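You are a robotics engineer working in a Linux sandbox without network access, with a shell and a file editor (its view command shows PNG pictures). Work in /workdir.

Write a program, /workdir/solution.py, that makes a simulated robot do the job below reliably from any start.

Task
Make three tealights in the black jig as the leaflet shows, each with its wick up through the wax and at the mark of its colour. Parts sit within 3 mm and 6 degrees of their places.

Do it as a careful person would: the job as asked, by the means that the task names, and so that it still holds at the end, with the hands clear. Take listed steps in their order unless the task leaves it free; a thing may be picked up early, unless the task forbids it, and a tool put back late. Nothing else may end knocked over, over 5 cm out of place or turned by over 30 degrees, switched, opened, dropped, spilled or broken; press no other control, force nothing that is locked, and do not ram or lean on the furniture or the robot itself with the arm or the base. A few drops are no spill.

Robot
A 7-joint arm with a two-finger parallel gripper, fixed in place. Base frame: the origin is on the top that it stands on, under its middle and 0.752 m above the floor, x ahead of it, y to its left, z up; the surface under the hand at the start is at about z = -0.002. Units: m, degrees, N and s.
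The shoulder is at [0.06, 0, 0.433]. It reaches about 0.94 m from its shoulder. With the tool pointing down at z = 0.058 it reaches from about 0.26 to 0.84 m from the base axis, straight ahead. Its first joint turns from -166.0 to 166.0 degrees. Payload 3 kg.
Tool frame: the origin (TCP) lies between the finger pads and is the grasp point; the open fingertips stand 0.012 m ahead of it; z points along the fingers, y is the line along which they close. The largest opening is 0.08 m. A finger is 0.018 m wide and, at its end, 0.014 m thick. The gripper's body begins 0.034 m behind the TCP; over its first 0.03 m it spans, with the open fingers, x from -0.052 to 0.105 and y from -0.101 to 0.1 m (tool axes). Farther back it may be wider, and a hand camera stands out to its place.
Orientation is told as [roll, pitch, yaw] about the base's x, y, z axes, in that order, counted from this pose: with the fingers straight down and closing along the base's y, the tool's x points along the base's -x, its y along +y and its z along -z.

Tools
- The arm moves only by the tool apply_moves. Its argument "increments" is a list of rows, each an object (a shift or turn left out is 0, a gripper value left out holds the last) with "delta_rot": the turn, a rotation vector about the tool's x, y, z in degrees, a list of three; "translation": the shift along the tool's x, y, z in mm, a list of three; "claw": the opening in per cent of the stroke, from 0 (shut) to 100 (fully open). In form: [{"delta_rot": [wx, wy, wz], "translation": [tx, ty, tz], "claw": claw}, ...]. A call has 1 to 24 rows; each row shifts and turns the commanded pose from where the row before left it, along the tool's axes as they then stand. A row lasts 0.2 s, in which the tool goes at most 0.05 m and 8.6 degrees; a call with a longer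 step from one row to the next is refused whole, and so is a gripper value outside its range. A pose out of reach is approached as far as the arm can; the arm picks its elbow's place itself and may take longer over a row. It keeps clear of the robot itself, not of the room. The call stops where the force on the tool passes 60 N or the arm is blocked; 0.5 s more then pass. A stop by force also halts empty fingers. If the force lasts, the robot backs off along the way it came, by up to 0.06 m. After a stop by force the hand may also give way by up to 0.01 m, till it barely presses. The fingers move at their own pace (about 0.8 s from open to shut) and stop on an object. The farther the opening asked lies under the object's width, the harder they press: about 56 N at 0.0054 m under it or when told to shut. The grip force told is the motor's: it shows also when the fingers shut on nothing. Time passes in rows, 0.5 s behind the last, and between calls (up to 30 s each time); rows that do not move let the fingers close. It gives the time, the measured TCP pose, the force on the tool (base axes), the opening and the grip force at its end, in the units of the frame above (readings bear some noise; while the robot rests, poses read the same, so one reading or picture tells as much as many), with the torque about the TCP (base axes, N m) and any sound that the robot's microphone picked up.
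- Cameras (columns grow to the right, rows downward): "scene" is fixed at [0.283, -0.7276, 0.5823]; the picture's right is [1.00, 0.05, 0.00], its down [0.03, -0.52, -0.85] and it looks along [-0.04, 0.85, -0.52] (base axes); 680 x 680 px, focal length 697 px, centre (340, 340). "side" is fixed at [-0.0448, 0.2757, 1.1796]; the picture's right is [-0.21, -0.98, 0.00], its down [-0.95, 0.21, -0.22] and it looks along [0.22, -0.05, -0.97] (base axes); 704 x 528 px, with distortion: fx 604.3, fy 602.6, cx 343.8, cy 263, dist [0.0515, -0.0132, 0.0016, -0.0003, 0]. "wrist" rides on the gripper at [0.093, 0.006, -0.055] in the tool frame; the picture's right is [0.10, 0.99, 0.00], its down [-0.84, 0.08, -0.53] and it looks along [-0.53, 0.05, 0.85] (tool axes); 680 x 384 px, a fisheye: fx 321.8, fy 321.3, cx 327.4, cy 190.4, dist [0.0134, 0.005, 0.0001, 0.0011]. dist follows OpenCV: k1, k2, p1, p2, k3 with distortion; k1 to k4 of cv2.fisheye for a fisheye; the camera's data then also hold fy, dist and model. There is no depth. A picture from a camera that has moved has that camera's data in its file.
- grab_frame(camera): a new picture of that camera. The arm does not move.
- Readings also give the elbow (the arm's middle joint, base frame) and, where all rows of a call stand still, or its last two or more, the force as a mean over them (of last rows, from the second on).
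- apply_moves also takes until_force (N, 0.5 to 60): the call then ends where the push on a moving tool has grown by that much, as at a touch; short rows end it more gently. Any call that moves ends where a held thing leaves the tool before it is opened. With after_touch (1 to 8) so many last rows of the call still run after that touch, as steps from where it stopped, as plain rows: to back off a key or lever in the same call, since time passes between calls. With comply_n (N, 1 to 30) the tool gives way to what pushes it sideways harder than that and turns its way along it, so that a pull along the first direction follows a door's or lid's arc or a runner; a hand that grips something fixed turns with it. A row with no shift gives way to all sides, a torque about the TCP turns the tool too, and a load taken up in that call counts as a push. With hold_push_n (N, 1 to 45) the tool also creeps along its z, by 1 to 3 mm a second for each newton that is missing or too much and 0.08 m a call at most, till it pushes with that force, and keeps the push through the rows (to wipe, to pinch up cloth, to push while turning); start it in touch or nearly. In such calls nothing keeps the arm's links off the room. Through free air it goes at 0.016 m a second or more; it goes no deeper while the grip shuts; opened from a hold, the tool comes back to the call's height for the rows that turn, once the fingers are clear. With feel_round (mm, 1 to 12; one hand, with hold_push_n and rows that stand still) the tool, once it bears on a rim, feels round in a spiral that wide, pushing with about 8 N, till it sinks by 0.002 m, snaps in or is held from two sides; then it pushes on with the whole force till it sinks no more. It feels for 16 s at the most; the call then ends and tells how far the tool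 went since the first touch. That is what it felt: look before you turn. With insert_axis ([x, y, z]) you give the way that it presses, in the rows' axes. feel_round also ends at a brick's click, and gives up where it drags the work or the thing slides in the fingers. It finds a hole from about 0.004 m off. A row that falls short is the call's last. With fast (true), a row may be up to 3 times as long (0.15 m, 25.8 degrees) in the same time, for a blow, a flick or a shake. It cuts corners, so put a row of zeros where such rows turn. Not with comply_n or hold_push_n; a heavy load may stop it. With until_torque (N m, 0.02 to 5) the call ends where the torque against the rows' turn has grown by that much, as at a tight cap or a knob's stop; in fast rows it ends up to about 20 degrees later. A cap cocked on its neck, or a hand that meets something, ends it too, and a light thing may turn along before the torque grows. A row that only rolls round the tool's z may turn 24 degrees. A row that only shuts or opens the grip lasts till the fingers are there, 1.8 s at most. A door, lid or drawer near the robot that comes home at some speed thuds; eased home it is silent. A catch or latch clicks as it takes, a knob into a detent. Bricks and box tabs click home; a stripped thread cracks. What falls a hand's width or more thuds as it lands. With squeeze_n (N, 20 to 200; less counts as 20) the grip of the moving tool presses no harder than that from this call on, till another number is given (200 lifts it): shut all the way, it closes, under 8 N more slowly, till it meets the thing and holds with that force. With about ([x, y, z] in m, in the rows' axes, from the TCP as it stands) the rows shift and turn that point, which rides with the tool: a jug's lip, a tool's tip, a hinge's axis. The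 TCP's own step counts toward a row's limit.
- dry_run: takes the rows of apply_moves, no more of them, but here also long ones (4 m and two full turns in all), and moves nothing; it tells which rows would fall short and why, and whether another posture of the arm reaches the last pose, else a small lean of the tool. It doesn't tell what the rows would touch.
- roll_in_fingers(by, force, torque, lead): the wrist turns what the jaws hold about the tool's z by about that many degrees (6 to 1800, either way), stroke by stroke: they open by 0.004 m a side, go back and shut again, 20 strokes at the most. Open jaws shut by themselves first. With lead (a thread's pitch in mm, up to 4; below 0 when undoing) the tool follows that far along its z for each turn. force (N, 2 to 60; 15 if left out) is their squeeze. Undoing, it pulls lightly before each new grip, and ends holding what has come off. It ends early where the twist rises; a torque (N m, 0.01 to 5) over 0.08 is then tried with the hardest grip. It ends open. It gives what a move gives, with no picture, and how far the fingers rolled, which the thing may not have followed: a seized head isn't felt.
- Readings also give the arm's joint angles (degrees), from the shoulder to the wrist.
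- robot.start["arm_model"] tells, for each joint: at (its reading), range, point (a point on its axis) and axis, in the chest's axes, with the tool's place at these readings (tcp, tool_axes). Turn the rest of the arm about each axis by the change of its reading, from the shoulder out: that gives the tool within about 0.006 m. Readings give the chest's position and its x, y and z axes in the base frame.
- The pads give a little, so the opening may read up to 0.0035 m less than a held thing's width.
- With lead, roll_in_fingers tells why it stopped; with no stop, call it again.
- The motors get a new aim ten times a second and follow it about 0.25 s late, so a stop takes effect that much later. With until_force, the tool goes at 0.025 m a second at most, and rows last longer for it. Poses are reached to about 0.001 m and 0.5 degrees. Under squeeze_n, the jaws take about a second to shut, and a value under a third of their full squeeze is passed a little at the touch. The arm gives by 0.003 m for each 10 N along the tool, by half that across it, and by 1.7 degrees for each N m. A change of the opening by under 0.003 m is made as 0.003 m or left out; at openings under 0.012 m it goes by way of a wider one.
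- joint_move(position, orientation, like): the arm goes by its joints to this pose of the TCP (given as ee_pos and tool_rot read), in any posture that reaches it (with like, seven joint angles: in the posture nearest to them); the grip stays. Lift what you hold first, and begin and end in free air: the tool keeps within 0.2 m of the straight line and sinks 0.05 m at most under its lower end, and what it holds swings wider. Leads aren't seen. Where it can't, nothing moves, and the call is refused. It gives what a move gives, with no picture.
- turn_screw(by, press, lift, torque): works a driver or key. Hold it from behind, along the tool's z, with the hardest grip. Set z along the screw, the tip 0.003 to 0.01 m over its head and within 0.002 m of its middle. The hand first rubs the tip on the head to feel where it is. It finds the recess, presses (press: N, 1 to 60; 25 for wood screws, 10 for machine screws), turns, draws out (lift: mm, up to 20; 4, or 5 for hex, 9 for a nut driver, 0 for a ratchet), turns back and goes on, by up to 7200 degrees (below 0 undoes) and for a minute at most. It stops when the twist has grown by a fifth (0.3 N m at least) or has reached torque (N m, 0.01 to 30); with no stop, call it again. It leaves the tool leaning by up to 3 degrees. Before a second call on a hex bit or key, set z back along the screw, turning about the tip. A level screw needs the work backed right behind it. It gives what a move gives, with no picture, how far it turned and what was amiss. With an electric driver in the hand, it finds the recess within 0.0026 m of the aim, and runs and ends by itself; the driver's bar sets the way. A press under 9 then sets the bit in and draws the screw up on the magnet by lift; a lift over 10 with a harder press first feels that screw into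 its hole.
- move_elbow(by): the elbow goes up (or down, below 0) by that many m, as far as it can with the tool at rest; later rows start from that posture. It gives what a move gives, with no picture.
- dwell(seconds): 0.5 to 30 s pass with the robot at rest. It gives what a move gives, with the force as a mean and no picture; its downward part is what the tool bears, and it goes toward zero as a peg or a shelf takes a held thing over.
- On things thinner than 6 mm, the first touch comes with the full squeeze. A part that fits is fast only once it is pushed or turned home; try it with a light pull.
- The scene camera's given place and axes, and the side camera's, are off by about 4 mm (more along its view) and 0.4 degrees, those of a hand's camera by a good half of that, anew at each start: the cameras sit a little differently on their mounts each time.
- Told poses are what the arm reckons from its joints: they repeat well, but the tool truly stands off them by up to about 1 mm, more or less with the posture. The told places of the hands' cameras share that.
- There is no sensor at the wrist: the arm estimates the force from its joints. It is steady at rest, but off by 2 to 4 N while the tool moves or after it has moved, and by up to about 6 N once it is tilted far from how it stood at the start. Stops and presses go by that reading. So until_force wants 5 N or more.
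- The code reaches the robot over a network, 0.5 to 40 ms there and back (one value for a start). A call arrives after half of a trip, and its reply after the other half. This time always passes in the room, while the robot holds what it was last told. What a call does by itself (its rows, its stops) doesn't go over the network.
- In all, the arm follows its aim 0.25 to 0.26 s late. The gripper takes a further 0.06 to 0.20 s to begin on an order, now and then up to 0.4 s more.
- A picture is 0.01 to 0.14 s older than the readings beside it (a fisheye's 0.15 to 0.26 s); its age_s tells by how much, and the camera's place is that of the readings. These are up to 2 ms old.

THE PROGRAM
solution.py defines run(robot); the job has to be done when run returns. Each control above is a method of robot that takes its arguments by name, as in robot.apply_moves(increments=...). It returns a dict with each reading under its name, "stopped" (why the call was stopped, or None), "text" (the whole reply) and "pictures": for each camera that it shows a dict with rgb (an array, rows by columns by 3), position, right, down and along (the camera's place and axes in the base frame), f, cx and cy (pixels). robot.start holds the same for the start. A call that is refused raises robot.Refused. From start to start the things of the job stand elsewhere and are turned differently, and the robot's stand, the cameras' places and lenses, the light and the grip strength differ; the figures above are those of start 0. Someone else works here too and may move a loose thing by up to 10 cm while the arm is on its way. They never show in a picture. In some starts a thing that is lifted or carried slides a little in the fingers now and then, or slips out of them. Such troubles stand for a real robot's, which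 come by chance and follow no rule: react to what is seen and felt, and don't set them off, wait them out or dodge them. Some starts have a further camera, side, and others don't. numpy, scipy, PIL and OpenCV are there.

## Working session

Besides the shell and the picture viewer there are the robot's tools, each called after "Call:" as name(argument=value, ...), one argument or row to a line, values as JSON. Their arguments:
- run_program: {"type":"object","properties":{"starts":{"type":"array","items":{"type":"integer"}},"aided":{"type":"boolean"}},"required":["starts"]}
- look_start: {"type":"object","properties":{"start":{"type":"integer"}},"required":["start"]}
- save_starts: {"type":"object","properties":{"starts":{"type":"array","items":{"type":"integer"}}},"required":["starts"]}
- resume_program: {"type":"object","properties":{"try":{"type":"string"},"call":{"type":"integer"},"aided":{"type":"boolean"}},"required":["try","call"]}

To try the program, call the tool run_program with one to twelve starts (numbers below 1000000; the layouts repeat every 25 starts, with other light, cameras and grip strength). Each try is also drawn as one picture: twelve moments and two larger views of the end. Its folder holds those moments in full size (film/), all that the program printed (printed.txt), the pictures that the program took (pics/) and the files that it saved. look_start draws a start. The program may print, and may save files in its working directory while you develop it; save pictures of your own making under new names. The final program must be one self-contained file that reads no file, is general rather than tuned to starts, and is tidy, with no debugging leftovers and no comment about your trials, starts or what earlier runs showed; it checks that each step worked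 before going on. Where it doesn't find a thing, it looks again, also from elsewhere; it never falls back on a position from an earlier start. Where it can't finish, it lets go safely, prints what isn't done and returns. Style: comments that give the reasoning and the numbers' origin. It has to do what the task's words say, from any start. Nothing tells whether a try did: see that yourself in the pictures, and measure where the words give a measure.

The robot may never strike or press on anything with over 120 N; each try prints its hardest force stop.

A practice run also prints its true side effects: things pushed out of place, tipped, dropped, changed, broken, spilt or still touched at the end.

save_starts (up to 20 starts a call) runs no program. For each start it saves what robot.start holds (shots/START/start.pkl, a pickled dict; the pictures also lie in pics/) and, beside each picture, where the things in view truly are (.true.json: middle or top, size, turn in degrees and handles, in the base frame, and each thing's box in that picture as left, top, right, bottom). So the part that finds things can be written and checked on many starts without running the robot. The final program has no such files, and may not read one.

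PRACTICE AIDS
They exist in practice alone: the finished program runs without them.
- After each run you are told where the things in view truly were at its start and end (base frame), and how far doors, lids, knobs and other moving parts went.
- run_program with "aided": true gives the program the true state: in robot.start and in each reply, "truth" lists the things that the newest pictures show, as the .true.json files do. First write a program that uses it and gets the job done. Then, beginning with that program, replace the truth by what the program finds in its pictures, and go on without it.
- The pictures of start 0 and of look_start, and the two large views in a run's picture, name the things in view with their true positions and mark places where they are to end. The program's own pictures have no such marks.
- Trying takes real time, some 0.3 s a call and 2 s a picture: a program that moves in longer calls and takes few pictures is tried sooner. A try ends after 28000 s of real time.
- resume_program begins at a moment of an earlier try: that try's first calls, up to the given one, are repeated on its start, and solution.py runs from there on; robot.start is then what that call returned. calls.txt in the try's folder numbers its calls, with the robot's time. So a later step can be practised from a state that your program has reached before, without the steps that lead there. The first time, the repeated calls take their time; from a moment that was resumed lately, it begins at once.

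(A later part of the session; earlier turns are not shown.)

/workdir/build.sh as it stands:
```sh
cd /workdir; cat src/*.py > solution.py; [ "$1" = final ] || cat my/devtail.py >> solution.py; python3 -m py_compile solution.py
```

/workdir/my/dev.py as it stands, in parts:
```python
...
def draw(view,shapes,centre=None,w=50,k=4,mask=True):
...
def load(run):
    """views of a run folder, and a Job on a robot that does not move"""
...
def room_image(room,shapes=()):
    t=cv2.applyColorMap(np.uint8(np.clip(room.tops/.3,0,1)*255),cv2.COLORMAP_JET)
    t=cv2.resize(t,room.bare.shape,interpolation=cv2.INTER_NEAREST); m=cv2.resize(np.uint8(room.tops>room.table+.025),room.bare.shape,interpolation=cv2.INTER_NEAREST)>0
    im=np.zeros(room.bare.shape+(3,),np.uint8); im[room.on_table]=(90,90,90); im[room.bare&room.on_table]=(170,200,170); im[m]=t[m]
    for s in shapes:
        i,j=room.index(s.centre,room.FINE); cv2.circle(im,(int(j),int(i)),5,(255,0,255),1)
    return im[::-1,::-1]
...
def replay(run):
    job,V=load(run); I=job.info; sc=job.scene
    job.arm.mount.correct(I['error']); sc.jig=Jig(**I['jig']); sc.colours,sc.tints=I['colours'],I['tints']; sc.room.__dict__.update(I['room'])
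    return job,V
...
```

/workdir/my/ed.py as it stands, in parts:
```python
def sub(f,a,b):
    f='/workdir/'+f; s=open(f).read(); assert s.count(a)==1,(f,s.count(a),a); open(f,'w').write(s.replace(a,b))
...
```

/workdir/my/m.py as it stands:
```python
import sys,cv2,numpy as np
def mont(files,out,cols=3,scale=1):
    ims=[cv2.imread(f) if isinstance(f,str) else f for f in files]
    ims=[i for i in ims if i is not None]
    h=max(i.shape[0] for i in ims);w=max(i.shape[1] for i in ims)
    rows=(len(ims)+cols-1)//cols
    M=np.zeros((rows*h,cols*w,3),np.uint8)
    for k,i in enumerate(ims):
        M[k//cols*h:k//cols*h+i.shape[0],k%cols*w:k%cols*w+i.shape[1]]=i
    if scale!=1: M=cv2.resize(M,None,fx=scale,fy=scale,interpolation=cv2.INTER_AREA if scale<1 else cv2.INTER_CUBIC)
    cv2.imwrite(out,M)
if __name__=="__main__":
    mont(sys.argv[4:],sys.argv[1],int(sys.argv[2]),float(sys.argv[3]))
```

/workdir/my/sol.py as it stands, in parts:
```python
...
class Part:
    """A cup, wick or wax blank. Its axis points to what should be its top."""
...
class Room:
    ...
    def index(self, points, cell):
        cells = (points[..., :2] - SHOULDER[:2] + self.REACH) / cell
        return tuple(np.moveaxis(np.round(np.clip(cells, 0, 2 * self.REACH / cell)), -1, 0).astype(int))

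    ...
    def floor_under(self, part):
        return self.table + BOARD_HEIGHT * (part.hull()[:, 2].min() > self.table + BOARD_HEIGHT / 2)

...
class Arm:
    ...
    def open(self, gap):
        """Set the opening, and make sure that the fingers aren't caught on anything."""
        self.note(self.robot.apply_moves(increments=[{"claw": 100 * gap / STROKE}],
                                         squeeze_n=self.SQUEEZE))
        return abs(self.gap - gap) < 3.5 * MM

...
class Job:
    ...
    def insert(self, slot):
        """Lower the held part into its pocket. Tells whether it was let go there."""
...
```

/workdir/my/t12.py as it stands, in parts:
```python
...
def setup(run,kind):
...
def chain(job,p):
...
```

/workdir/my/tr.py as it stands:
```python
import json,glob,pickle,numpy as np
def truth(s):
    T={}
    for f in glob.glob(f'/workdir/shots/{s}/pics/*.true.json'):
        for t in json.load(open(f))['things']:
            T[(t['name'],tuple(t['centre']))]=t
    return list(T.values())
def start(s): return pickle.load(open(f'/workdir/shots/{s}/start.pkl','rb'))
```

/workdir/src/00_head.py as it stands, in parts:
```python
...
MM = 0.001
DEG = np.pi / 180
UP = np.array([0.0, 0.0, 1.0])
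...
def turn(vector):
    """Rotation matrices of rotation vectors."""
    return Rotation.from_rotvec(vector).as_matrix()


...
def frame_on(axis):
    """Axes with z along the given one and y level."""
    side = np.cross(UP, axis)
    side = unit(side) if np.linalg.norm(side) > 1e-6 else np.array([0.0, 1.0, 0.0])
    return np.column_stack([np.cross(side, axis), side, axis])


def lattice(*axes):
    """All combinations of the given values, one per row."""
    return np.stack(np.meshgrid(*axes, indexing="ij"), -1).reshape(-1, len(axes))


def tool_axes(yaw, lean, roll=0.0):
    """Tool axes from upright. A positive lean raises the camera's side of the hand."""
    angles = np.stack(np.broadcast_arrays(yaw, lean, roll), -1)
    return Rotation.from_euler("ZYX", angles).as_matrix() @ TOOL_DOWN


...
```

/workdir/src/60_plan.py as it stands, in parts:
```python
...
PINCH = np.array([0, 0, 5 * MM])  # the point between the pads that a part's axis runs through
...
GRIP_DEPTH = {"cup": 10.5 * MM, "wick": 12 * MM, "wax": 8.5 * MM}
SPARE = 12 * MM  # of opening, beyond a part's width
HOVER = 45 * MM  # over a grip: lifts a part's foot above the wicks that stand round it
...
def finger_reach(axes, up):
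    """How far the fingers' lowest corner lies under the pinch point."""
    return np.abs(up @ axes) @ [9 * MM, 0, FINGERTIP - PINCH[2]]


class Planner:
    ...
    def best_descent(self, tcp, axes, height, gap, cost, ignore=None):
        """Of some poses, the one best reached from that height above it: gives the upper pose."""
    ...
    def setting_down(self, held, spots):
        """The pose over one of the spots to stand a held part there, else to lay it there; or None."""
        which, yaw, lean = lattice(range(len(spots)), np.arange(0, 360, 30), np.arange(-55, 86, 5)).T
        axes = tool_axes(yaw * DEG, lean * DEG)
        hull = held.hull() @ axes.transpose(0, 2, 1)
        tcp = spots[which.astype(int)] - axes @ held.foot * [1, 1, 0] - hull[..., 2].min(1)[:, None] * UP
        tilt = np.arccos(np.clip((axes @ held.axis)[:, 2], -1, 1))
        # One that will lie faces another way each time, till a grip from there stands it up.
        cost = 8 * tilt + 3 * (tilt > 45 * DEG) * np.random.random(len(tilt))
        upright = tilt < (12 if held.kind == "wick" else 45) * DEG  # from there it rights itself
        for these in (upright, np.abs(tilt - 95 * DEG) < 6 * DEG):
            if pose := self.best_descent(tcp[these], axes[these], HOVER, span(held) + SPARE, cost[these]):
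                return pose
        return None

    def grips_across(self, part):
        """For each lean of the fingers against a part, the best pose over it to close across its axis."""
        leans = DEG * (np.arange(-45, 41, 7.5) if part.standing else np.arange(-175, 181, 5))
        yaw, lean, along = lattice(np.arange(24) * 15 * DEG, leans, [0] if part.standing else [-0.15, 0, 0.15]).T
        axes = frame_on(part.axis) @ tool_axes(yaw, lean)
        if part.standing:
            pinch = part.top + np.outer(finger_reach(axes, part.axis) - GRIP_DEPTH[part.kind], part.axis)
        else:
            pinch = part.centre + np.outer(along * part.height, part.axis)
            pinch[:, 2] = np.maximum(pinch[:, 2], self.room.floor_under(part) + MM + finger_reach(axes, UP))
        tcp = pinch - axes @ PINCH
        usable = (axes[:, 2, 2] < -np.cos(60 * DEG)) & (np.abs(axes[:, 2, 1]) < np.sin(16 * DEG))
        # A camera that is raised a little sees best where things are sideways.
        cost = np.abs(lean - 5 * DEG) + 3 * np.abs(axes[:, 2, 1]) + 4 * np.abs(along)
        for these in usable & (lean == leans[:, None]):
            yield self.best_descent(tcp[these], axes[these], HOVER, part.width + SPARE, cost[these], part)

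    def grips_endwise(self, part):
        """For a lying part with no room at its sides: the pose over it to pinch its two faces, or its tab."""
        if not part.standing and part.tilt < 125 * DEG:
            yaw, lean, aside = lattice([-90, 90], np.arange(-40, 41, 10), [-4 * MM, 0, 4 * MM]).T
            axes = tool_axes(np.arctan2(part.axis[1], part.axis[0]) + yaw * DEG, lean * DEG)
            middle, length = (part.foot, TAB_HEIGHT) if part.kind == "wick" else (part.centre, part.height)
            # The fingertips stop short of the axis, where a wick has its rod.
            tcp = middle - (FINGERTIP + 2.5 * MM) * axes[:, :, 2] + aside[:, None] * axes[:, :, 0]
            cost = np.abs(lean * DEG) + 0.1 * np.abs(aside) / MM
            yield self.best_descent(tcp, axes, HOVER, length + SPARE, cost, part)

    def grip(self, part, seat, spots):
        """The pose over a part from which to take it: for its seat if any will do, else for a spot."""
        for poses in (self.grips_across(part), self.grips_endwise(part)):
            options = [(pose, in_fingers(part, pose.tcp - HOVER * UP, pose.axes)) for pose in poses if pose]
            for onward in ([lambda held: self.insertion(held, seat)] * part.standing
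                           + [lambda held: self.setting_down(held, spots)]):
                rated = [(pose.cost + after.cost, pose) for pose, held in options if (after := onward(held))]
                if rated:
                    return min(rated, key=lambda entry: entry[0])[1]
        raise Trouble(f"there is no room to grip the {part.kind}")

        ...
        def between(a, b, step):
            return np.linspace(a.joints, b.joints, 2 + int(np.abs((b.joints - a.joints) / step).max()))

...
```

```bash
cd /workdir && cat my/t12.py my/ed.py my/lg.sh my/dev.py; ls runs | tail -30
```

```text
from dev import *
# feasibility of fallen parts: t12.py kind tilt count seed runs...
np.set_printoptions(precision=3)
kind,tilt,N,seed=sys.argv[1],float(sys.argv[2]),int(sys.argv[3]),int(sys.argv[4])
RUNS=sys.argv[5:] or ['011_start10','011_start16','012_start0','012_start12','012_start2','012_start5','013_start1','013_start13','013_start20','013_start6','013_start9']+[f'014_start{s}' for s in (21,3,4,7,8,11)]+[f'017_start{s}' for s in (14,15,17,18,19,22,23,24)]
def setup(run,kind):
    job,V=replay(run); sc=job.scene; s=int(run.split('start')[1])
    seen=[Part(**d) for t,n,d in job.info['rec'] if t=='grip']
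    parts=[]
    for p in seen:
        if sc.jig.distance(p.centre)>.03 and (p.kind!='wick' or p.match>.65) and not any(overlap(p,q) for q in parts): parts.append(p)
    lv=KINDS.index(kind)
    for slot in range(3):
        for k in KINDS[:lv+(slot!=1)]: sc.seated[slot].append(replace(sc.seat(k,slot),match=1,evidence=1))
    sc.loose=[replace(p,match=1,evidence=1) for p in parts if KINDS.index(p.kind)>lv]
    sc.room.rebuild(sc.shapes())
    return job,[p for p in parts if p.kind==kind]
def scatter(job,homes,rng):
    sc=job.scene
    while True:
        h=homes[rng.integers(len(homes))]; u=rng.choice([0,0,rng.random()/4])
        c=h.centre*(1-u)+sc.jig.centre*u+rng.normal(0,.025,3)
        ax=np.cos(tilt*DEG)*UP+np.sin(tilt*DEG)*heading(np.array(rng.random()*6.283))
        p=replace(h,centre=c,axis=ax,match=1,evidence=1,colour=sc.seat(kind,1).colour)
        fl=sc.room.floor(p.hull())
        if fl.max()!=fl.min(): continue
        p.centre[2]+=fl[0]-p.hull()[:,2].min()
        if min(s.distance(p.hull()).min() for s in sc.shapes())<.002 or sc.room.distance(p.hull()).min()<0.002 or not sc.room.on_table[sc.room.index(p.centre,sc.room.FINE)]: continue
        return p
def ang(r): return Rotation.from_matrix(r.axes@TOOL_DOWN).as_euler('ZYX',degrees=True).round()[:2].astype(int).tolist()
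def chain(job,p):
    sc,pl=job.scene,job.planner; base=list(sc.loose); seat=sc.seat(kind,1); out=[]
    try:
        for step in range(5):
            sc.loose=base+[p]
            try: over=pl.grip(p,seat,sc.free_spots(kind))
            except Trouble: return False,out+['NOGRIP']
            held=in_fingers(p,over.tcp-HOVER*UP,over.axes); sc.loose=base
            out.append(('E' if endwise(held) else '')+str(ang(over)[1]))
            if p.tilt<50*DEG and pl.insertion(held,seat): return True,out
            down=pl.setting_down(held,sc.free_spots(kind))
            if not down: return False,out+['NODOWN']
            p=held.carried(down.axes,down.tcp-HOVER*UP); t=p.tilt/DEG; z=p.hull()[:,2].min()
            out.append(f'down{ang(down)[1]}/t{t:.0f}')
            t2=(0 if t<14 else 99) if kind=='wick' else (0 if t<45 else 90 if t<115 else 180)
            p.axis=np.cos(t2*DEG)*UP+np.sin(t2*DEG)*unit(p.axis*[1,1,0]); p.centre[2]+=z-p.hull()[:,2].min()
        return False,out+['LOOP']
    finally: sc.loose=base
if __name__=='__main__':
  ok=n=0;t0=time.time()
  for run in RUNS:
    job,homes=setup(run,kind)
    if not homes: continue
    for i in range(N):
        rng=np.random.default_rng([seed,i,int(run.split('start')[1])])
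        p=scatter(job,homes,rng); r,out=chain(job,p); ok+=r;n+=1; sc=job.scene
        if not r or len(out)>3 or os.environ.get('V'): print(run,i,p.centre,f'dir {np.degrees(np.arctan2(p.axis[1],p.axis[0])):.0f} room {sc.room.distance(p.centre[None])[0]*1e3:.0f} shape {min(s.distance(p.centre) for s in sc.shapes())*1e3:.0f}',out,flush=True)
  print(kind,tilt,ok,'/',n,f'{(time.time()-t0)/n:.1f}s each')
def sub(f,a,b):
    f='/workdir/'+f; s=open(f).read(); assert s.count(a)==1,(f,s.count(a),a); open(f,'w').write(s.replace(a,b))
def between(f,a,b,new):
    f='/workdir/'+f; s=open(f).read(); i=s.index(a); j=s.index(b,i+1) if b else len(s); open(f,'w').write(s[:i]+new+s[j:])
# usage: lg.sh run [pattern]
sed -e 's/the force on the tool changed.*tool got/force/' -e 's/STOPPED apply_moves stopped in/STOP/' -e 's/true tilt/tt/' -e 's/  */ /g' -e 's/\[ /[/g' -e 's/ \]/]/g' /workdir/runs/$1/log.txt | grep -E "${2:-.}"
import glob,json,os,sys,time,pickle,re
import numpy as np,cv2
sys.path.insert(0,'/workdir/my')
from m import mont
import tr
np.set_printoptions(linewidth=200,suppress=True,precision=3)
src=''.join(open(f).read() for f in sorted(glob.glob('/workdir/src/*.py')))
if 'PLATE =' not in src: src+='\nPLATE=np.array([[-.2,-.135,.068],[.15,.217,.102]])\n'
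open('/workdir/my/sol.py','w').write(src)
import sol
from sol import *
def truth(s):
    T={}
    for k in [s%25,s%25+25]:
        for t in tr.truth(k): T.setdefault((t['name'],round(t['centre'][0]*100+.05),round(t['centre'][1]*100+.05)),t)
    return list(T.values())
def mount_of(d):
    R=Rotation.from_euler('xyz',d['tool_rot'],degrees=True).as_matrix()@TOOL_DOWN
    return Mount(d['pictures']['wrist'],np.array(d['ee_pos']),R)
def old_views(s,tag='r1'):
    m=mount_of(tr.start(s))
    return [View(l['pic'],m,.08) for l in pickle.load(open(f'/workdir/runs/005_start{s}/log.pkl','rb')) if l['tag'] in tag]
def draw(view,shapes,centre=None,w=50,k=4,mask=True):
    im=view.rgb[...,::-1].copy()
    if mask: im[view.usable==0]=im[view.usable==0]*[1,.7,.7]
    c=np.array([0,0]);size=(680*k,384*k)
    if centre is not None: c=np.round(view.project(centre)).astype(int)-w; size=(2*w*k,2*w*k)
    im=cv2.warpAffine(im,np.array([[k,0,-c[0]*k],[0,k,-c[1]*k]],float),size,flags=cv2.INTER_CUBIC)
    for s in shapes:
        px,n,h,wt=view.trace(s.outline(view.place))
        for p in px[wt>0]: cv2.circle(im,tuple(int(a) for a in np.round((p-c)*k)),1 if k>1 else 0,(255,0,255),-1)
    return im

class FakeRobot:
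    Refused=KeyError
    def __init__(s,start): s.start=start
def load(run):
    """views of a run folder, and a Job on a robot that does not move"""
    d=glob.glob(f'/workdir/runs/{run}')[0]
    info=pickle.load(open(d+'/info.pkl','rb'))
    job=Job(FakeRobot(info['start']))
    views=[]
    for f,g in zip(sorted(glob.glob(d+'/pics/*_wrist.png'),key=lambda f:int(os.path.basename(f).split('_')[0]))[1:],info['gaps']):
        views.append((f,g))
    job.info=info
    return job,Lazy(views,job.arm.mount)
class Lazy:
    def __init__(s,L,m): s.L,s.m=L,m
    def __len__(s): return len(s.L)
    def __getitem__(s,i):
        if isinstance(i,slice): return [s[k] for k in range(len(s.L))[i]]
        f,g=s.L[i]
        p=json.load(open(f[:-3]+'json')); p={k:np.array(v) if isinstance(v,list) else v for k,v in p.items()}
        p['rgb']=cv2.imread(f)[...,::-1]
        v=View(p,s.m,g); v.number=i; return v
def room_image(room,shapes=()):
    t=cv2.applyColorMap(np.uint8(np.clip(room.tops/.3,0,1)*255),cv2.COLORMAP_JET)
    t=cv2.resize(t,room.bare.shape,interpolation=cv2.INTER_NEAREST); m=cv2.resize(np.uint8(room.tops>room.table+.025),room.bare.shape,interpolation=cv2.INTER_NEAREST)>0
    im=np.zeros(room.bare.shape+(3,),np.uint8); im[room.on_table]=(90,90,90); im[room.bare&room.on_table]=(170,200,170); im[m]=t[m]
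    for s in shapes:
        i,j=room.index(s.centre,room.FINE); cv2.circle(im,(int(j),int(i)),5,(255,0,255),1)
    return im[::-1,::-1]
KIND={'steel candle cup':'cup','waxed wick':'wick','red wax blank':'wax','yellow wax blank':'wax','green wax blank':'wax'}
def true_parts(s,scale):
    return [(Part(KIND[t['name']],np.array(t['centre']),UP,scale,t['name'].split()[0] if 'blank' in t['name'] else ''),t) for t in tr.truth(s) if t['name'] in KIND]
for _n in ('log','log_part','log_held','log_pose','log_look','log_true_held'): setattr(sol,_n,lambda *a:None)
def replay(run):
    job,V=load(run); I=job.info; sc=job.scene
    job.arm.mount.correct(I['error']); sc.jig=Jig(**I['jig']); sc.colours,sc.tints=I['colours'],I['tints']; sc.room.__dict__.update(I['room'])
    return job,V
NAME={'cup':'candle cup','wick':'waxed wick','wax':'wax blank','jig':'wicking jig'}
def true_at(job,n,kind,c):
    return min([t for t in job.info['truths'][n] if t['name'].endswith(NAME[kind])],key=lambda t:np.linalg.norm(t['centre']-c),default=None)
012_start2
012_start20
012_start5
012_start6
013_start1
013_start13
013_start20
013_start21
013_start6
013_start9
014_start11
014_start21
014_start3
014_start4
014_start7
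014_start8
015_start21
016_start21
017_start14
017_start15
017_start17
017_start18
017_start19
017_start22
017_start23
017_start24
018_start0
018_start14
018_start19
018_start8
```

```bash
cd /workdir && python3 - <<'E'
import sys; sys.path.insert(0,'my')
from ed import *
sub('src/60_plan.py','''        for these in (upright, np.abs(tilt - 95 * DEG) < 6 * DEG):
''','''        lying = (np.abs(tilt - 95 * DEG) < 6 * DEG) & (spots[which.astype(int), 2] < self.room.table + MM)
        for these in (upright, lying):
''')
E
sh build.sh && (cd my && OMP_NUM_THREADS=1 nohup python3 t12.py wick 99 4 0 > t12.out 2>&1 &) ; echo started
```

```text
started
```

Call:
run_program(
  starts=[14,0,5],
  aided=true,
)

```text
start 14: the program ran to its end; ended at 746 s after 528 calls; force stops 0; side effects: none; picture: runs/019_start14/film.png
truly, at the start (base frame, m): wicking jig middle [0.258, 0.126, 0.007], turned 154.0 degrees; steel candle cup middle [0.264, 0.36, 0.017], turned -9.0 degrees; waxed wick middle [0.188, 0.371, 0.014], turned -87.0 degrees; red wax blank middle [0.434, 0.5, 0.016], turned -55.0 degrees; steel candle cup middle [0.171, -0.204, 0.017], turned -97.0 degrees; waxed wick middle [0.382, 0.436, 0.026], turned 127.0 degrees; yellow wax blank middle [0.26, -0.097, 0.016], turned -17.0 degrees; steel candle cup middle [0.338, -0.213, 0.017], turned -49.0 degrees; waxed wick middle [0.416, 0.309, 0.026], turned -142.0 degrees; green wax blank middle [0.339, 0.463, 0.016], turned -2.0 degrees; cup and wick board middle [0.34, 0.406, -0.001], turned -91.0 degrees; mould half middle [0.627, 0.356, 0.044], turned 46.0 degrees; mould half middle [0.068, 0.554, 0.044], turned 61.0 degrees; yellow t-shirt middle [0.58, 0.133, 0.039], its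 own corners (two of the hem, then the upper outer ends) [[0.487, 0.186, -0.005], [0.516, 0.165, -0.005], [0.479, 0.105, 0.024], [0.482, 0.119, -0.003]], the middle of its top edge [0.635, 0.105, 0.072], 12% lying open
truly, at the end (base frame, m): wicking jig middle [0.257, 0.126, 0.007], turned 154.0 degrees; steel candle cup middle [0.187, 0.15, 0.022], turned -83.0 degrees; red wax blank middle [0.321, 0.087, 0.023], turned -145.0 degrees; steel candle cup middle [0.321, 0.086, 0.022], turned -67.0 degrees; waxed wick middle [0.255, 0.119, 0.032], turned 129.0 degrees; yellow wax blank middle [0.255, 0.119, 0.023], turned 43.0 degrees; steel candle cup middle [0.254, 0.119, 0.022], turned 145.0 degrees; waxed wick middle [0.321, 0.086, 0.032], turned 129.0 degrees; green wax blank middle [0.187, 0.151, 0.023], turned -47.0 degrees; yellow t-shirt middle [0.58, 0.133, 0.039], its own corners (two of the hem, then the upper outer ends) [[0.487, 0.186, -0.005], [0.516, 0.165, -0.005], [0.479, 0.105, 0.024], [0.482, 0.119, -0.003]], the middle of its top edge [0.635, 0.105, 0.072], 12% lying open; cup and wick board middle [0.34, 0.406, -0.001], turned -91.0 degrees; mould half middle [0.627, 0.356, 0.044], turned 46.0 degrees
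Pocket 3: the cup slipped out of the fingers.
Pocket 2: the wick slipped out of the fingers.
Pocket 3: the wick slipped out of the fingers.
All three tealights are made.

start 0: the program ran to its end; ended at 989 s after 672 calls; force stops 0; side effects: none; picture: runs/019_start0/film.png
truly, at the start (base frame, m): wicking jig middle [0.264, 0.207, 0.011], turned 163.0 degrees; steel candle cup middle [0.251, 0.623, 0.021], turned 148.0 degrees; waxed wick middle [0.133, 0.401, 0.019], turned 68.0 degrees; red wax blank middle [0.391, 0.435, 0.019], turned -86.0 degrees; steel candle cup middle [0.437, -0.058, 0.021], turned -163.0 degrees; waxed wick middle [0.296, 0.585, 0.029], turned 73.0 degrees; yellow wax blank middle [0.225, -0.101, 0.019], turned -10.0 degrees; steel candle cup middle [0.323, -0.194, 0.021], turned 44.0 degrees; waxed wick middle [0.382, 0.487, 0.029], turned -120.0 degrees; green wax blank middle [0.391, 0.652, 0.019], turned -132.0 degrees; tealight leaflet middle [0.581, -0.1, 0.13], turned -87.0 degrees; wax blank board middle [0.312, -0.077, 0.003], turned -84.0 degrees
truly, at the end (base frame, m): wicking jig middle [0.264, 0.207, 0.011], turned 163.0 degrees; steel candle cup middle [0.333, 0.177, 0.026], turned 103.0 degrees; waxed wick middle [0.189, 0.221, 0.037], turned 39.0 degrees; red wax blank middle [0.333, 0.177, 0.027], turned 125.0 degrees; steel candle cup middle [0.19, 0.221, 0.026], turned 0.0 degrees; waxed wick middle [0.261, 0.199, 0.037], turned 57.0 degrees; yellow wax blank middle [0.262, 0.2, 0.027], turned 77.0 degrees; steel candle cup middle [0.261, 0.199, 0.026], turned 150.0 degrees; waxed wick middle [0.333, 0.178, 0.037], turned 106.0 degrees; green wax blank middle [0.19, 0.221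, 0.027], turned 59.0 degrees; yellow t-shirt middle [0.57, 0.302, 0.043], its own corners (two of the hem, then the upper outer ends) [[0.472, 0.341, -0.001], [0.503, 0.324, -0.001], [0.474, 0.26, 0.028], [0.475, 0.274, 0.001]], the middle of its top edge [0.629, 0.282, 0.076], 12% lying open; cup and wick board middle [0.314, 0.537, 0.003], turned -86.0 degrees
Pocket 3: the cup slipped out of the fingers.
Pocket 1: the wick slipped out of the fingers.
Pocket 2: the wick slipped out of the fingers.
Pocket 3: the wick slipped out of the fingers.
Pocket 2: the wax slipped out of the fingers.
Pocket 3: the wax slipped out of the fingers.
All three tealights are made.

start 5: the program ran to its end; ended at 1193 s after 800 calls; force stops 0; side effects: long wick was dropped, not set down; picture: runs/019_start5/film.png
truly, at the start (base frame, m): wicking jig middle [0.325, 0.226, 0.01], turned 154.0 degrees; steel candle cup middle [0.106, 0.547, 0.009], turned -35.0 degrees; waxed wick middle [0.159, 0.479, 0.028], turned 35.0 degrees; red wax blank middle [0.226, 0.053, 0.019], turned -116.0 degrees; steel candle cup middle [0.389, 0.635, 0.02], turned -93.0 degrees; waxed wick middle [0.32, 0.534, 0.028], turned -82.0 degrees; yellow wax blank middle [0.27, -0.08, 0.019], turned 48.0 degrees; steel candle cup middle [0.403, 0.008, 0.02], turned -66.0 degrees; waxed wick middle [0.391, 0.475, 0.028], turned -127.0 degrees; green wax blank middle [0.249, 0.67, 0.019], turned -141.0 degrees; yellow t-shirt middle [0.558, 0.356, 0.043], its own corners (two of the hem, then the upper outer ends) [[0.457, 0.39, -0.001], [0.49, 0.375, -0.001], [0.465, 0.308, 0.028], [0.465, 0.322, 0.002]], the middle of its top edge [0.618, 0.34, 0.076], 12% lying open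; cup and wick board middle [0.273, 0.577, 0.003], turned -90.0 degrees
truly, at the end (base frame, m): wicking jig middle [0.325, 0.226, 0.01], turned 154.0 degrees; steel candle cup middle [0.382, 0.191, 0.023], turned -80.0 degrees; waxed wick middle [0.382, 0.191, 0.032], turned -114.0 degrees; red wax blank middle [0.226, 0.053, 0.019], turned -116.0 degrees; steel candle cup middle [0.262, 0.249, 0.023], turned -65.0 degrees; waxed wick middle [0.323, 0.22, 0.032], turned -74.0 degrees; yellow wax blank middle [0.27, -0.08, 0.019], turned 48.0 degrees; steel candle cup middle [0.322, 0.22, 0.023], turned 24.0 degrees; waxed wick middle [0.383, 0.413, 0.002], turned 159.0 degrees; green wax blank middle [0.249, 0.67, 0.019], turned -141.0 degrees; yellow t-shirt middle [0.558, 0.356, 0.043], its own corners (two of the hem, then the upper outer ends) [[0.457, 0.39, -0.001], [0.49, 0.375, -0.001], [0.465, 0.308, 0.028], [0.465, 0.322, 0.002]], the middle of its top edge [0.618, 0.34, 0.076], 12% lying open; cup and wick board middle [0.273, 0.577, 0.003], turned -90.0 degrees; wax blank board middle [0.287, -0.015, 0.003], turned -85.0 degrees; tealight leaflet middle [0.585, 0.001, 0.13], turned -85.0 degrees
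Pocket 2: the wick slipped out of the fingers.
Pocket 2: the wick slipped out of the fingers.
Pocket 3: the wick slipped out of the fingers.
Pocket 3: there is no room to grip the wick.
Pocket 3: there is no room to grip the wick.
Pocket 3: no wick was found that can be gripped.
Pocket 3: there is no room to grip the wick.
Pocket 3: there is no room to grip the wick.
Pocket 3: no wick was found that can be gripped.
Pocket 3: there is no room to grip the wick.
CRASH nce(slot)
    ~~~~~~~~~~~~^^^^^^
  File "solution.py", line 1861, in _a
    if _tries[k]>8: raise RuntimeError('dev abort')
                    ^^^^^^^^^^^^^^^^^^^^^^^^^^^^^^^
RuntimeError: dev abort
```

```bash
cd /workdir; cat my/t12.out; pgrep -af t12; sh my/lg.sh 019_start5 'MESS|TROUBLE|== adv|grip|stage|STOP|REFUSED' | tail -40 | cut -c1-200
```

```text
011_start10 1 [0.444 0.512 0.002] dir 80 room 52 shape 122 ['34', 'down25/t90', '-24', 'down75/t0', '0']
012_start12 0 [0.338 0.301 0.002] dir 179 room 102 shape 42 ['NOGRIP']
012_start2 0 [0.208 0.81  0.011] dir 75 room 200 shape 115 ['26', 'down35/t90', '-1', 'down-10/t90', '14', 'down5/t90', '-24', 'down75/t0', '0']
012_start2 1 [0.345 0.681 0.001] dir 114 room 129 shape 88 ['E0', 'down-5/t90', '-14', 'down75/t10', '0']
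012_start2 2 [0.269 0.829 0.011] dir -74 room 181 shape 132 ['NOGRIP']
012_start5 3 [0.091 0.525 0.002] dir -75 room 221 shape 198 ['E0', 'down15/t90', '-24', 'down75/t0', '0']
013_start6 3 [0.307 0.744 0.01 ] dir 139 room 233 shape 220 ['21', 'down30/t90', '-24', 'down75/t0', '8']
014_start3 1 [0.677 0.283 0.012] dir -1 room 137 shape 16 ['E0', 'down20/t90', '-19', 'down75/t5', '0']
014_start4 0 [ 0.427 -0.102  0.011] dir 73 room 118 shape 19 ['-4', 'down5/t90', '-24', 'down75/t0', '8']
014_start7 0 [0.366 0.754 0.006] dir 31 room 185 shape 40 ['26', 'down35/t90', '-24', 'down75/t0', '0']
014_start7 1 [0.389 0.745 0.006] dir 47 room 189 shape 61 ['36', 'down45/t90', '-19', 'down75/t5', '0']
014_start8 0 [0.582 0.198 0.006] dir -45 room 190 shape 15 ['E0', 'down0/t90', '1', 'down10/t90', '54', 'down-40/t5', '22']
014_start8 1 [0.535 0.19  0.006] dir 30 room 195 shape 19 ['E0', 'down20/t90', '49', 'down-45/t5', '22']
014_start11 3 [0.724 0.114 0.009] dir -21 room 157 shape 21 ['E0', 'down0/t90', '-24', 'down75/t0', '0']
017_start14 3 [ 0.188  0.408 -0.003] dir -68 room 126 shape 191 ['E0', 'down0/t90', '-19', 'down80/t0', '-30']
017_start15 1 [0.427 0.604 0.012] dir -105 room 58 shape 85 ['16', 'down25/t90', '-24', 'down70/t5', '0']
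017_start24 2 [0.533 0.536 0.013] dir -18 room 26 shape 44 ['41', 'down50/t90', '-9', 'down80/t10', '8']
017_start24 3 [0.512 0.491 0.002] dir -120 room 18 shape 87 ['NOGRIP']
wick 99.0 97 / 100 6.7s each
[189 p72] == advance wick 0
[195 p75] grip wick [159.2 479.5 28.] tilt 0.0 m0.84 ev48 ERR [0.2 0.5 -0.] tt 0
[195 p75] grip pose [159.2 479.5 92.] [90. 0. 0.] [78. 32. -0. 135. -0. 12. -12.] cost 0.09
[223 p83] == advance wick 1
[230 p86] grip wick [320.3 535.2 27.8] tilt 0.0 m0.84 ev47 ERR [0.3 1.2 -0.2] tt 0
[230 p86] grip pose [320.3 535.2 91.8] [15. 0. 0.] [64. 42. -0. 114. 0. 25. 49.] cost 0.09
[239 p88] MESS wick 16.44912434634605 [1.9 7.4]
[242 p88] TROUBLE the wick slipped out of the fingers
[242 p88] == advance wick 1
[248 p91] grip wick [281.8 533. 12.7] tilt 98.8 m0.86 ev58 ERR [0.8 0. -0.3] tt 99
[248 p91] grip pose [279.8 533. 69.1] [2. -23.8 0.] [98. 48. -27. 120. -19. 11. 97.] cost 2.82
[259 p93] stage pose [77.4 495.9 70.7] [90. 55. 0.] [89. 61. -1. 82. -1. 93. -1.] cost 0.29
[273 p96] == advance wick 1
[280 p99] grip wick [75.5 497.1 17.] tilt 0.0 m0.76 ev41 ERR [-0.5 0.1 0.] tt 0
[280 p99] grip pose [75.5 497.1 81.] [45. 0. 0.] [88. 35. -0. 133. 0. 12. 43.] cost 0.09
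[290 p101] STOPPED joint_move the held thing left the tool; the commanded pose is now the measured one [-0.1, -0.2, -0.9]
[290 p101] TROUBLE the wick slipped out of the fingers
[296 p104] == advance wick 1
[303 p107] grip wick [163.1 452.9 27.9] tilt 0.0 m0.73 ev40 ERR [0.1 0.9 -0.1] tt 0
[303 p107] grip pose [163.1 452.9 92.] [0. 0. 0.] [77. 30. -0. 140. -0. 10. 77.] cost 0.09
[332 p115] == advance wick 2
[339 p118] grip wick [391.5 475.4 28.5] tilt 0.0 m0.82 ev46 ERR [0.5 0.4 0.5] tt 0
[339 p118] grip pose [391.5 475.4 92.5] [105. 0. 0.] [55. 40. -0. 117. 0. 23. -50.] cost 0.09
[347 p120] MESS wick 30.333288075593504 [6.3 18.5]
[350 p120] TROUBLE the wick slipped out of the fingers
[350 p120] == advance wick 2
[374 p130] TROUBLE there is no room to grip the wick
[374 p130] == advance wick 2
[380 p133] TROUBLE there is no room to grip the wick
[380 p133] == advance wick 2
[581 p205] TROUBLE no wick was found that can be gripped
[581 p205] == advance wick 2
[597 p208] TROUBLE there is no room to grip the wick
[597 p208] == advance wick 2
[603 p211] TROUBLE there is no room to grip the wick
[603 p211] == advance wick 2
[784 p277] TROUBLE no wick was found that can be gripped
[784 p277] == advance wick 2
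[800 p280] TROUBLE there is no room to grip the wick
[800 p280] == advance wick 2
```

```bash
cd /workdir && for r in 019_start14 019_start0; do echo $r; sh my/lg.sh $r 'MESS|TROUBLE|grip .*tilt|stage|STOP|REFUSED|cpu' | cut -c1-160; done
```

```text
019_start14
[100 p43] grip cup [170.8 -203.5 15.5] tilt 0.0 m0.60 ev71 ERR [-0.2 0.5 -1.5] tt 0
[116 p47] STOP row 8: force [-0.3, -0.7, 0.8]
[138 p54] grip cup [338.1 -212.2 15.5] tilt 0.0 m0.66 ev82 ERR [0.1 0.8 -1.5] tt 0
[159 p58] STOP row 8: force [-1.2, -0.9, 2.1]
[176 p65] grip cup [262.6 360.7 17.8] tilt 0.0 m0.78 ev101 ERR [-1.4 0.7 0.8] tt 0
[187 p67] MESS cup 18.84177405207408 [-4.1 -5.5]
[190 p67] TROUBLE the cup slipped out of the fingers
[197 p70] grip cup [265. 367.3 15.7] tilt 0.0 m0.71 ev86 ERR [1. -0.7 -1.3] tt 0
[231 p81] grip wick [415.4 309.5 25.6] tilt 0.0 m0.80 ev49 ERR [-0.6 0.5 -0.4] tt 0
[248 p85] STOP row 17: force [-0.1, -1.5, 1.0]
[265 p92] grip wick [381.2 436.4 25.2] tilt 0.2 m0.83 ev51 ERR [-0.8 0.4 -0.8] tt 0
[274 p94] MESS wick 26.896686935393355 [6.2 4.6]
[277 p94] TROUBLE the wick slipped out of the fingers
[283 p97] grip wick [403.5 452. 26.1] tilt 0.0 m0.86 ev58 ERR [0.5 -1. 0.1] tt 0
[301 p101] STOP row 17: force [-0.4, 0.2, 1.5]
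[319 p108] grip wick [186.6 371.7 14.3] tilt 0.0 m0.76 ev46 ERR [-1.4 0.7 0.3] tt 0
[329 p110] MESS wick 31.91497053247909 [5.3 -3.6]
[332 p110] TROUBLE the wick slipped out of the fingers
[338 p113] grip wick [197.1 400.2 13.8] tilt 0.0 m0.77 ev49 ERR [0.1 -0.8 -0.2] tt 0
[351 p116] stage pose [302.2 136.8 111.4] [-150. -30. 0.] [30. 19. -0. 155. -0. 37. -180.] cost 0.29
[370 p122] grip wick [305.2 139.1 41.7] tilt 0.0 m0.81 ev50 ERR [-0.8 -0.9 0.7] tt 0
[387 p126] STOP row 17: force [-0.8, -0.1, 1.9]
[407 p133] grip red wax [433.4 500.9 14.9] tilt 0.0 m0.86 ev97 ERR [-0.6 0.9 -1.1] tt 0
[443 p144] grip yellow wax [260. -96.9 15.4] tilt 0.0 m0.78 ev84 ERR [0. 0.1 -0.6] tt 0
[479 p155] grip green wax [337.3 463.5 15.3] tilt 0.0 m0.83 ev92 ERR [-1.7 0.5 -0.7] tt 0
[528 p172] cpu 134.560320796
019_start0
[98 p43] grip cup [251.4 622.6 20.4] tilt 0.0 m0.73 ev93 ERR [0.4 -0.4 -0.6] tt 0
[135 p54] grip cup [322.9 -194.6 19.9] tilt 0.0 m0.64 ev82 ERR [-0.1 -0.6 -1.1] tt 0
[176 p65] grip cup [436.9 -57.8 20.4] tilt 0.0 m0.67 ev80 ERR [-0.1 0.2 -0.6] tt 0
[185 p67] MESS cup 0 [12.7 -8.8]
[188 p67] TROUBLE the cup slipped out of the fingers
[210 p77] grip cup [420. -54.8 19.7] tilt 0.0 m0.68 ev87 ERR [-1. 1.2 -1.3] tt 0
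[228 p82] stage pose [269.6 363.6 70.3] [-120. -25. 0.] [60. 35. 0. 130. 0. 40. -180.] cost 0.09
[231 p82] STOP row 8: force [-2.1, -0.9, -0.3]
[248 p88] grip cup [269.2 364.9 10.8] tilt 0.0 m0.69 ev85 ERR [-0.8 -0.1 0.8] tt 0
[285 p99] grip wick [381.9 486.9 29.3] tilt 0.0 m0.83 ev52 ERR [-0.1 -0.1 0.3] tt 0
[294 p101] MESS wick 28.546949765547392 [-2. -7.1]
[297 p101] TROUBLE the wick slipped out of the fingers
[303 p104] grip wick [370.4 469.4 29.3] tilt 0.0 m0.72 ev42 ERR [0.4 0.4 0.3] tt 0
[320 p108] STOP row 18: force [-0.1, 0.0, -0.4]
[336 p115] grip wick [295. 584.9 29.9] tilt 0.0 m0.85 ev54 ERR [-1. -0.1 0.9] tt 0
[344 p117] MESS wick 11.898693969161773 [9.5 5.]
[347 p117] TROUBLE the wick slipped out of the fingers
[353 p120] grip wick [283.6 543.2 12.4] tilt 99.1 m0.85 ev63 ERR [-0.4 0.2 0.4] tt 99
[362 p122] stage pose [242.1 255.1 90.4] [60. 75. 0.] [58. 50. -1. 112. -2. 92. -2.] cost 0.14
[367 p122] STOP row 9: force [-2.4, -0.8, 0.3]
[384 p128] grip wick [236. 245.7 44.6] tilt 0.0 m0.84 ev53 ERR [-1. -0.3 -1.4] tt 0
[418 p139] grip wick [133.3 400.6 19.9] tilt 0.0 m0.73 ev44 ERR [0.3 -0.4 0.9] tt 0
[427 p141] MESS wick 31.766508589420575 [-1.3 -10.7]
[430 p141] TROUBLE the wick slipped out of the fingers
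[437 p144] grip wick [130.2 426.1 20.3] tilt 0.0 m0.74 ev48 ERR [-2.8 -0.9 1.3] tt 0
[470 p155] grip red wax [390.4 435.8 18.6] tilt 0.0 m0.87 ev100 ERR [-0.6 0.8 -0.4] tt 0
[517 p166] grip yellow wax [224.7 -100.8 16.8] tilt 0.0 m0.82 ev91 ERR [-0.3 0.2 -2.2] tt 0
[526 p168] MESS wax 33.90707852080904 [-8.8 -3.9]
[529 p168] TROUBLE the wax slipped out of the fingers
[560 p178] grip yellow wax [241.1 -108.2 18.] tilt 0.0 m0.82 ev90 ERR [0.1 -0.2 -1.] tt 0
[578 p182] STOP row 3: force [-1.9, -1.0, -1.1]
[605 p192] grip green wax [389.9 651.7 18.3] tilt 0.0 m0.76 ev81 ERR [-1.1 -0.3 -0.7] tt 0
[613 p194] MESS wax 15.213552238664493 [-3.8 15.1]
[616 p194] TROUBLE the wax slipped out of the fingers
[623 p197] grip green wax [368.4 649.1 18.9] tilt 0.0 m0.78 ev82 ERR [-0.6 -0.9 -0.1] tt 0
[672 p214] cpu 185.45626421799997
```

```bash
cd /workdir && cat my/show.py; sh my/lg.sh 019_start5 . | sed -n '/^\[350/,/^\[380/p' | cut -c1-170 | head -30; cd my; python3 show.py 019_start5 128 129 130 131; python3 - <<'E'
import json,glob
S={}
for f in glob.glob('/workdir/shots/*/pics/*.true.json')+glob.glob('/workdir/shots/*/*.true.json'):
    d=json.load(open(f)); d=d if isinstance(d,list) else d.get('things',d)
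    for t in d:
        if 'wick' in t['name'] and 'jig' not in t['name'] and 'board' not in t['name']: S.setdefault(f.split('/')[3],set()).add((t['name'],tuple(t['size'])))
for k in list(S)[:8]: print(k,S[k])
E
grep -rhoE "(long|short|[a-z]+) (wick|cup|wax|blank) was [a-z ,]*" /workdir/runs/*/*.txt | sort | uniq -c
```

```text
from dev import *
# usage: show.py run n1 n2 ... : the last part recorded at or after each picture
job,V=replay(sys.argv[1]); ims=[]
W=int(os.environ.get('W',55))
for n in map(int,sys.argv[2:]):
    R=[r for r in job.info['rec'] if r[1]>=n and not r[0].startswith(' ')]; R=[r for r in R if r[1]==R[0][1]]
    p=Part(**R[-1][2]); v=V[n]
    im=cv2.resize(draw(v,[p],p.centre,W,4,False),(330,330),interpolation=cv2.INTER_AREA); cv2.putText(im,str(n),(2,14),0,.5,(0,255,255)); ims.append(im)
while len(ims)%4 and len(ims)>4: ims.append(ims[0]*0)
cv2.imwrite('a.png',np.vstack([np.hstack(ims[i:i+4]) for i in range(0,len(ims),4)]))
[350 p120] TROUBLE the wick slipped out of the fingers
[350 p120] == advance wick 2
[357 p123] update [342. 445.3 18.] 0.14 [121, 122, 123]
[357 p123] b32 wick [383.5 413.3 2.] tilt 98.2 m0.70 ev47 ERR [0.5 0.3 0.] tt 99
[357 p123] b13 yellow wax [469.5 440.8 19.3] tilt 0.0 m0.38 ev22 ERR [220.5 -229.2 0.3] tt 0
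[366 p127] update [342. 445.3 18.] 0.25 [125, 126, 127]
[366 p127] b98 green wax [248.3 669.8 19.1] tilt 0.0 m0.80 ev82 ERR [-0.7 -0.2 0.1] tt 0
[366 p127] b42 wick [383. 413.3 2.] tilt 98.1 m0.80 ev53 ERR [-0. 0.3 0.] tt 99
[366 p127] b11 cup [474.5 185.5 20.1] tilt 59.8 m0.48 ev35 ERR [92.5 -5.5 -2.9] tt 0
[366 p127] b9 cup [160.5 474.7 31.3] tilt 67.4 m0.54 ev26 ERR [-101.5 225.7 8.3] tt 0
[366 p127] b9 yellow wax [495. 327.6 26.1] tilt 76.9 m0.40 ev23 ERR [269. 274.6 7.1] tt 0
[366 p127] b6 wick [459. 338.3 4.6] tilt 89.9 m0.29 ev22 ERR [76. -74.7 2.6] tt 99
[366 p127] b6 wick [500.9 280.7 19.3] tilt 118.0 m0.40 ev16 ERR [118.9 89.7 -12.7] tt 0
[374 p130] update [383. 413.3 2.] 0.14 [128, 129, 130]
[374 p130] b38 wick [383.5 412.4 3.1] tilt 99.3 m0.76 ev49 ERR [0.5 -0.6 1.1] tt 99
[374 p130] b7 wick [408.3 462.4 6.8] tilt 80.0 m0.44 ev17 ERR [25.3 49.4 4.8] tt 99
[374 p130] TROUBLE there is no room to grip the wick
[374 p130] == advance wick 2
[380 p133] update [383.5 412.4 3.1] 0.14 [131, 132, 133]
3 {('waxed wick', (0.014, 0.014, 0.038))}
39 {('waxed wick', (0.016, 0.016, 0.042))}
23 {('waxed wick', (0.014, 0.014, 0.038))}
33 {('waxed wick', (0.016, 0.016, 0.042))}
8 {('waxed wick', (0.016, 0.016, 0.042))}
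5 {('waxed wick', (0.014, 0.014, 0.038))}
17 {('waxed wick', (0.014, 0.014, 0.038))}
35 {('waxed wick', (0.015, 0.015, 0.039))}
     12 no wick was found that can be gripped
      6 red wax was found
      4 yellow wax was foundTraceback (most recent call last):
  File "/workdir/my/show.py", line 7, in <module>
    p=Part(**R[-1][2]); v=V[n]
             ~^^^^
IndexError: list index out of range
```

View /workdir/my/a.png

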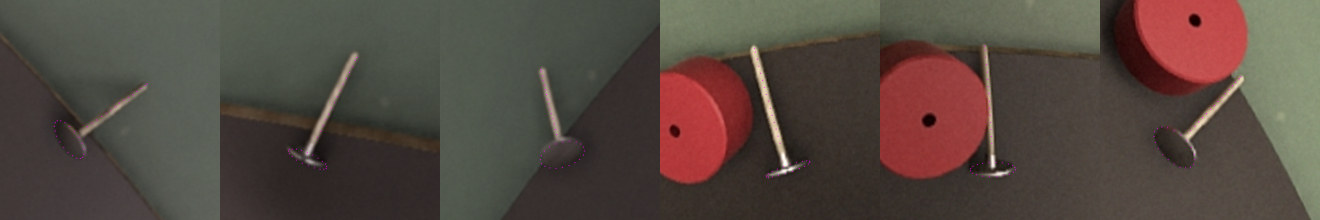

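```bash
cd /workdir/my && cat > t13.py <<'E'
from dev import *
job,V=replay('019_start5'); sc=job.scene
p=[Part(**d) for t,n,d in job.info['rec'] if n==130][0]
print(p)
ims=[cv2.resize(draw(V[n],[p],p.centre,110,2,False),(440,440)) for n in (128,129,130)]
r=np.ascontiguousarray(room_image(sc.room,[p])[::-1,::-1]); i,j=sc.room.index(p.centre,sc.room.FINE)
ims.append(cv2.resize(r[i-55:i+55,j-55:j+55][::-1,::-1],(440,440),interpolation=cv2.INTER_NEAREST))
cv2.imwrite('a.png',np.hstack(ims))
E
python3 t13.py
```

```text
Part(kind='wick', centre=array([0.383, 0.412, 0.003]), axis=array([-0.055, -0.985, -0.161]), scale=np.float64(0.9512020709904495), colour='', mouth=(), match=np.float64(0.7641911145510826), evidence=np.float64(0.04917694731654202))
```

View /workdir/my/a.png

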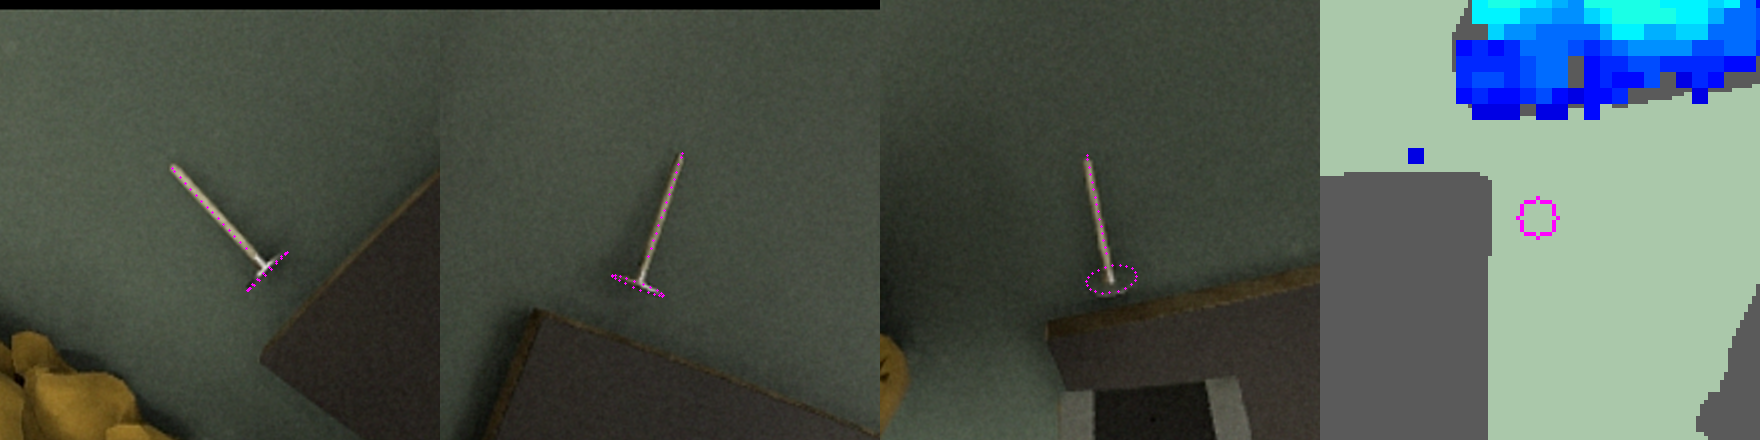

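```bash
cd /workdir && cp -r src my/src_endwise && python3 - <<'E'
import sys; sys.path.insert(0,'my')
from ed import *
between('src/60_plan.py','    def grips_across(self','    def grips_endwise','''    def grips_across(self, part, skew=0.0):
        """For each lean of the fingers against a part, the best pose over it to close across its axis.

        Fingers that come down askew to a lying part turn it square as they close.
        """
        leans = DEG * (np.arange(-45, 41, 7.5) if part.standing else np.arange(-175, 181, 5))
        yaw, lean, along = lattice(np.arange(24) * 15 * DEG, leans, [0] if part.standing else [-0.15, 0, 0.15]).T
        axes = turn(skew * UP) @ frame_on(part.axis) @ tool_axes(yaw, lean)
        if part.standing:
            pinch = part.top + np.outer(finger_reach(axes, part.axis) - GRIP_DEPTH[part.kind], part.axis)
        else:
            pinch = part.centre + np.outer(along * part.height, part.axis)
            pinch[:, 2] = np.maximum(pinch[:, 2], self.room.floor_under(part) + MM + finger_reach(axes, UP))
        tcp, gap = pinch - axes @ PINCH, (part.width + 18 * MM * abs(np.sin(skew))) / np.cos(skew) + SPARE
        usable = (axes[:, 2, 2] < -np.cos(60 * DEG)) & (np.abs(axes[:, 2, 1]) < np.sin(16 * DEG))
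        # A camera that is raised a little sees best where things are sideways.
        cost = np.abs(lean - 5 * DEG) + 3 * np.abs(axes[:, 2, 1]) + 4 * np.abs(along)
        for these in usable & (lean == leans[:, None]):
            yield self.best_descent(tcp[these], axes[these], HOVER, gap, cost[these], part)

''')
sub('src/60_plan.py','''        for poses in (self.grips_across(part), self.grips_endwise(part)):
''','''        skews = DEG * np.array([0] if part.standing else [0, -20, 20] + [-40, 40] * (part.kind == "wick"))
        for poses in [self.grips_across(part, skew) for skew in skews] + [self.grips_endwise(part)]:
''')
E
cd my; cat > t14.py <<'E'
import sys; sys.argv=['x','wick','99','1','0']
from t12 import *
job,homes=setup('019_start5','wick')
p=[Part(**d) for t,n,d in job.info['rec'] if n==130][0]
print(chain(job,p))
E
export OMP_NUM_THREADS=1; python3 t14.py; (nohup python3 t12.py wick 99 4 0 012_start12 012_start2 012_start5 014_start3 014_start8 > t12a.out 2>&1 &); python3 t12.py wick 99 4 0 014_start11 017_start14 017_start24; sleep 60; cat t12a.out
```

```text
(True, ['46', 'down55/t91', '-14', 'down75/t10', '0'])
012_start12 0 [0.338 0.301 0.002] dir 179 room 102 shape 42 ['NOGRIP']
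012_start2 0 [0.208 0.81  0.011] dir 75 room 200 shape 115 ['36', 'down45/t90', '-1', 'down-10/t90', '-24', 'down75/t0', '0']
012_start2 1 [0.345 0.681 0.001] dir 114 room 129 shape 88 ['E0', 'down5/t90', '-14', 'down75/t10', '0']
012_start2 2 [0.269 0.829 0.011] dir -74 room 181 shape 132 ['39', 'down30/t93', '-24', 'down75/t0', '0']Traceback (most recent call last):
  File "/workdir/my/t12.py", line 52, in <module>
    job,homes=setup(run,kind)
              ~~~~~^^^^^^^^^^
  File "/workdir/my/t12.py", line 7, in setup
    job,V=replay(run); sc=job.scene; s=int(run.split('start')[1])
          ~~~~~~^^^^^
  File "/workdir/my/dev.py", line 68, in replay
    job,V=load(run); I=job.info; sc=job.scene
          ~~~~^^^^^
  File "/workdir/my/dev.py", line 41, in load
    job=Job(FakeRobot(info['start']))
        ^^^
NameError: name 'Job' is not defined
```

```bash
cd /workdir/my; export OMP_NUM_THREADS=1; python3 t12.py wick 99 4 0 014_start11 017_start14 017_start24; cat t12a.out
```

```text
017_start14 3 [ 0.188  0.408 -0.003] dir -68 room 126 shape 191 ['E0', 'down5/t90', '-6', 'down-15/t90', '-24', 'down75/t0', '-30']
017_start24 2 [0.533 0.536 0.013] dir -18 room 26 shape 44 ['-16', 'down-25/t90', '-24', 'down75/t0', '8']
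wick 99.0 12 / 12 5.9s each
012_start12 0 [0.338 0.301 0.002] dir 179 room 102 shape 42 ['NOGRIP']
012_start2 0 [0.208 0.81  0.011] dir 75 room 200 shape 115 ['36', 'down45/t90', '-1', 'down-10/t90', '-24', 'down75/t0', '0']
012_start2 1 [0.345 0.681 0.001] dir 114 room 129 shape 88 ['E0', 'down5/t90', '-14', 'down75/t10', '0']
012_start2 2 [0.269 0.829 0.011] dir -74 room 181 shape 132 ['39', 'down30/t93', '-24', 'down75/t0', '0']
014_start3 1 [0.677 0.283 0.012] dir -1 room 137 shape 16 ['E0', 'down25/t90', '-19', 'down75/t5', '0']
014_start8 0 [0.582 0.198 0.006] dir -45 room 190 shape 15 ['-14', 'down-5/t93', '-24', 'down65/t10', '22']
014_start8 1 [0.535 0.19  0.006] dir 30 room 195 shape 19 ['6', 'down15/t91', '4', 'down-5/t90', '-24', 'down65/t10', '22']
wick 99.0 19 / 20 6.6s each
```

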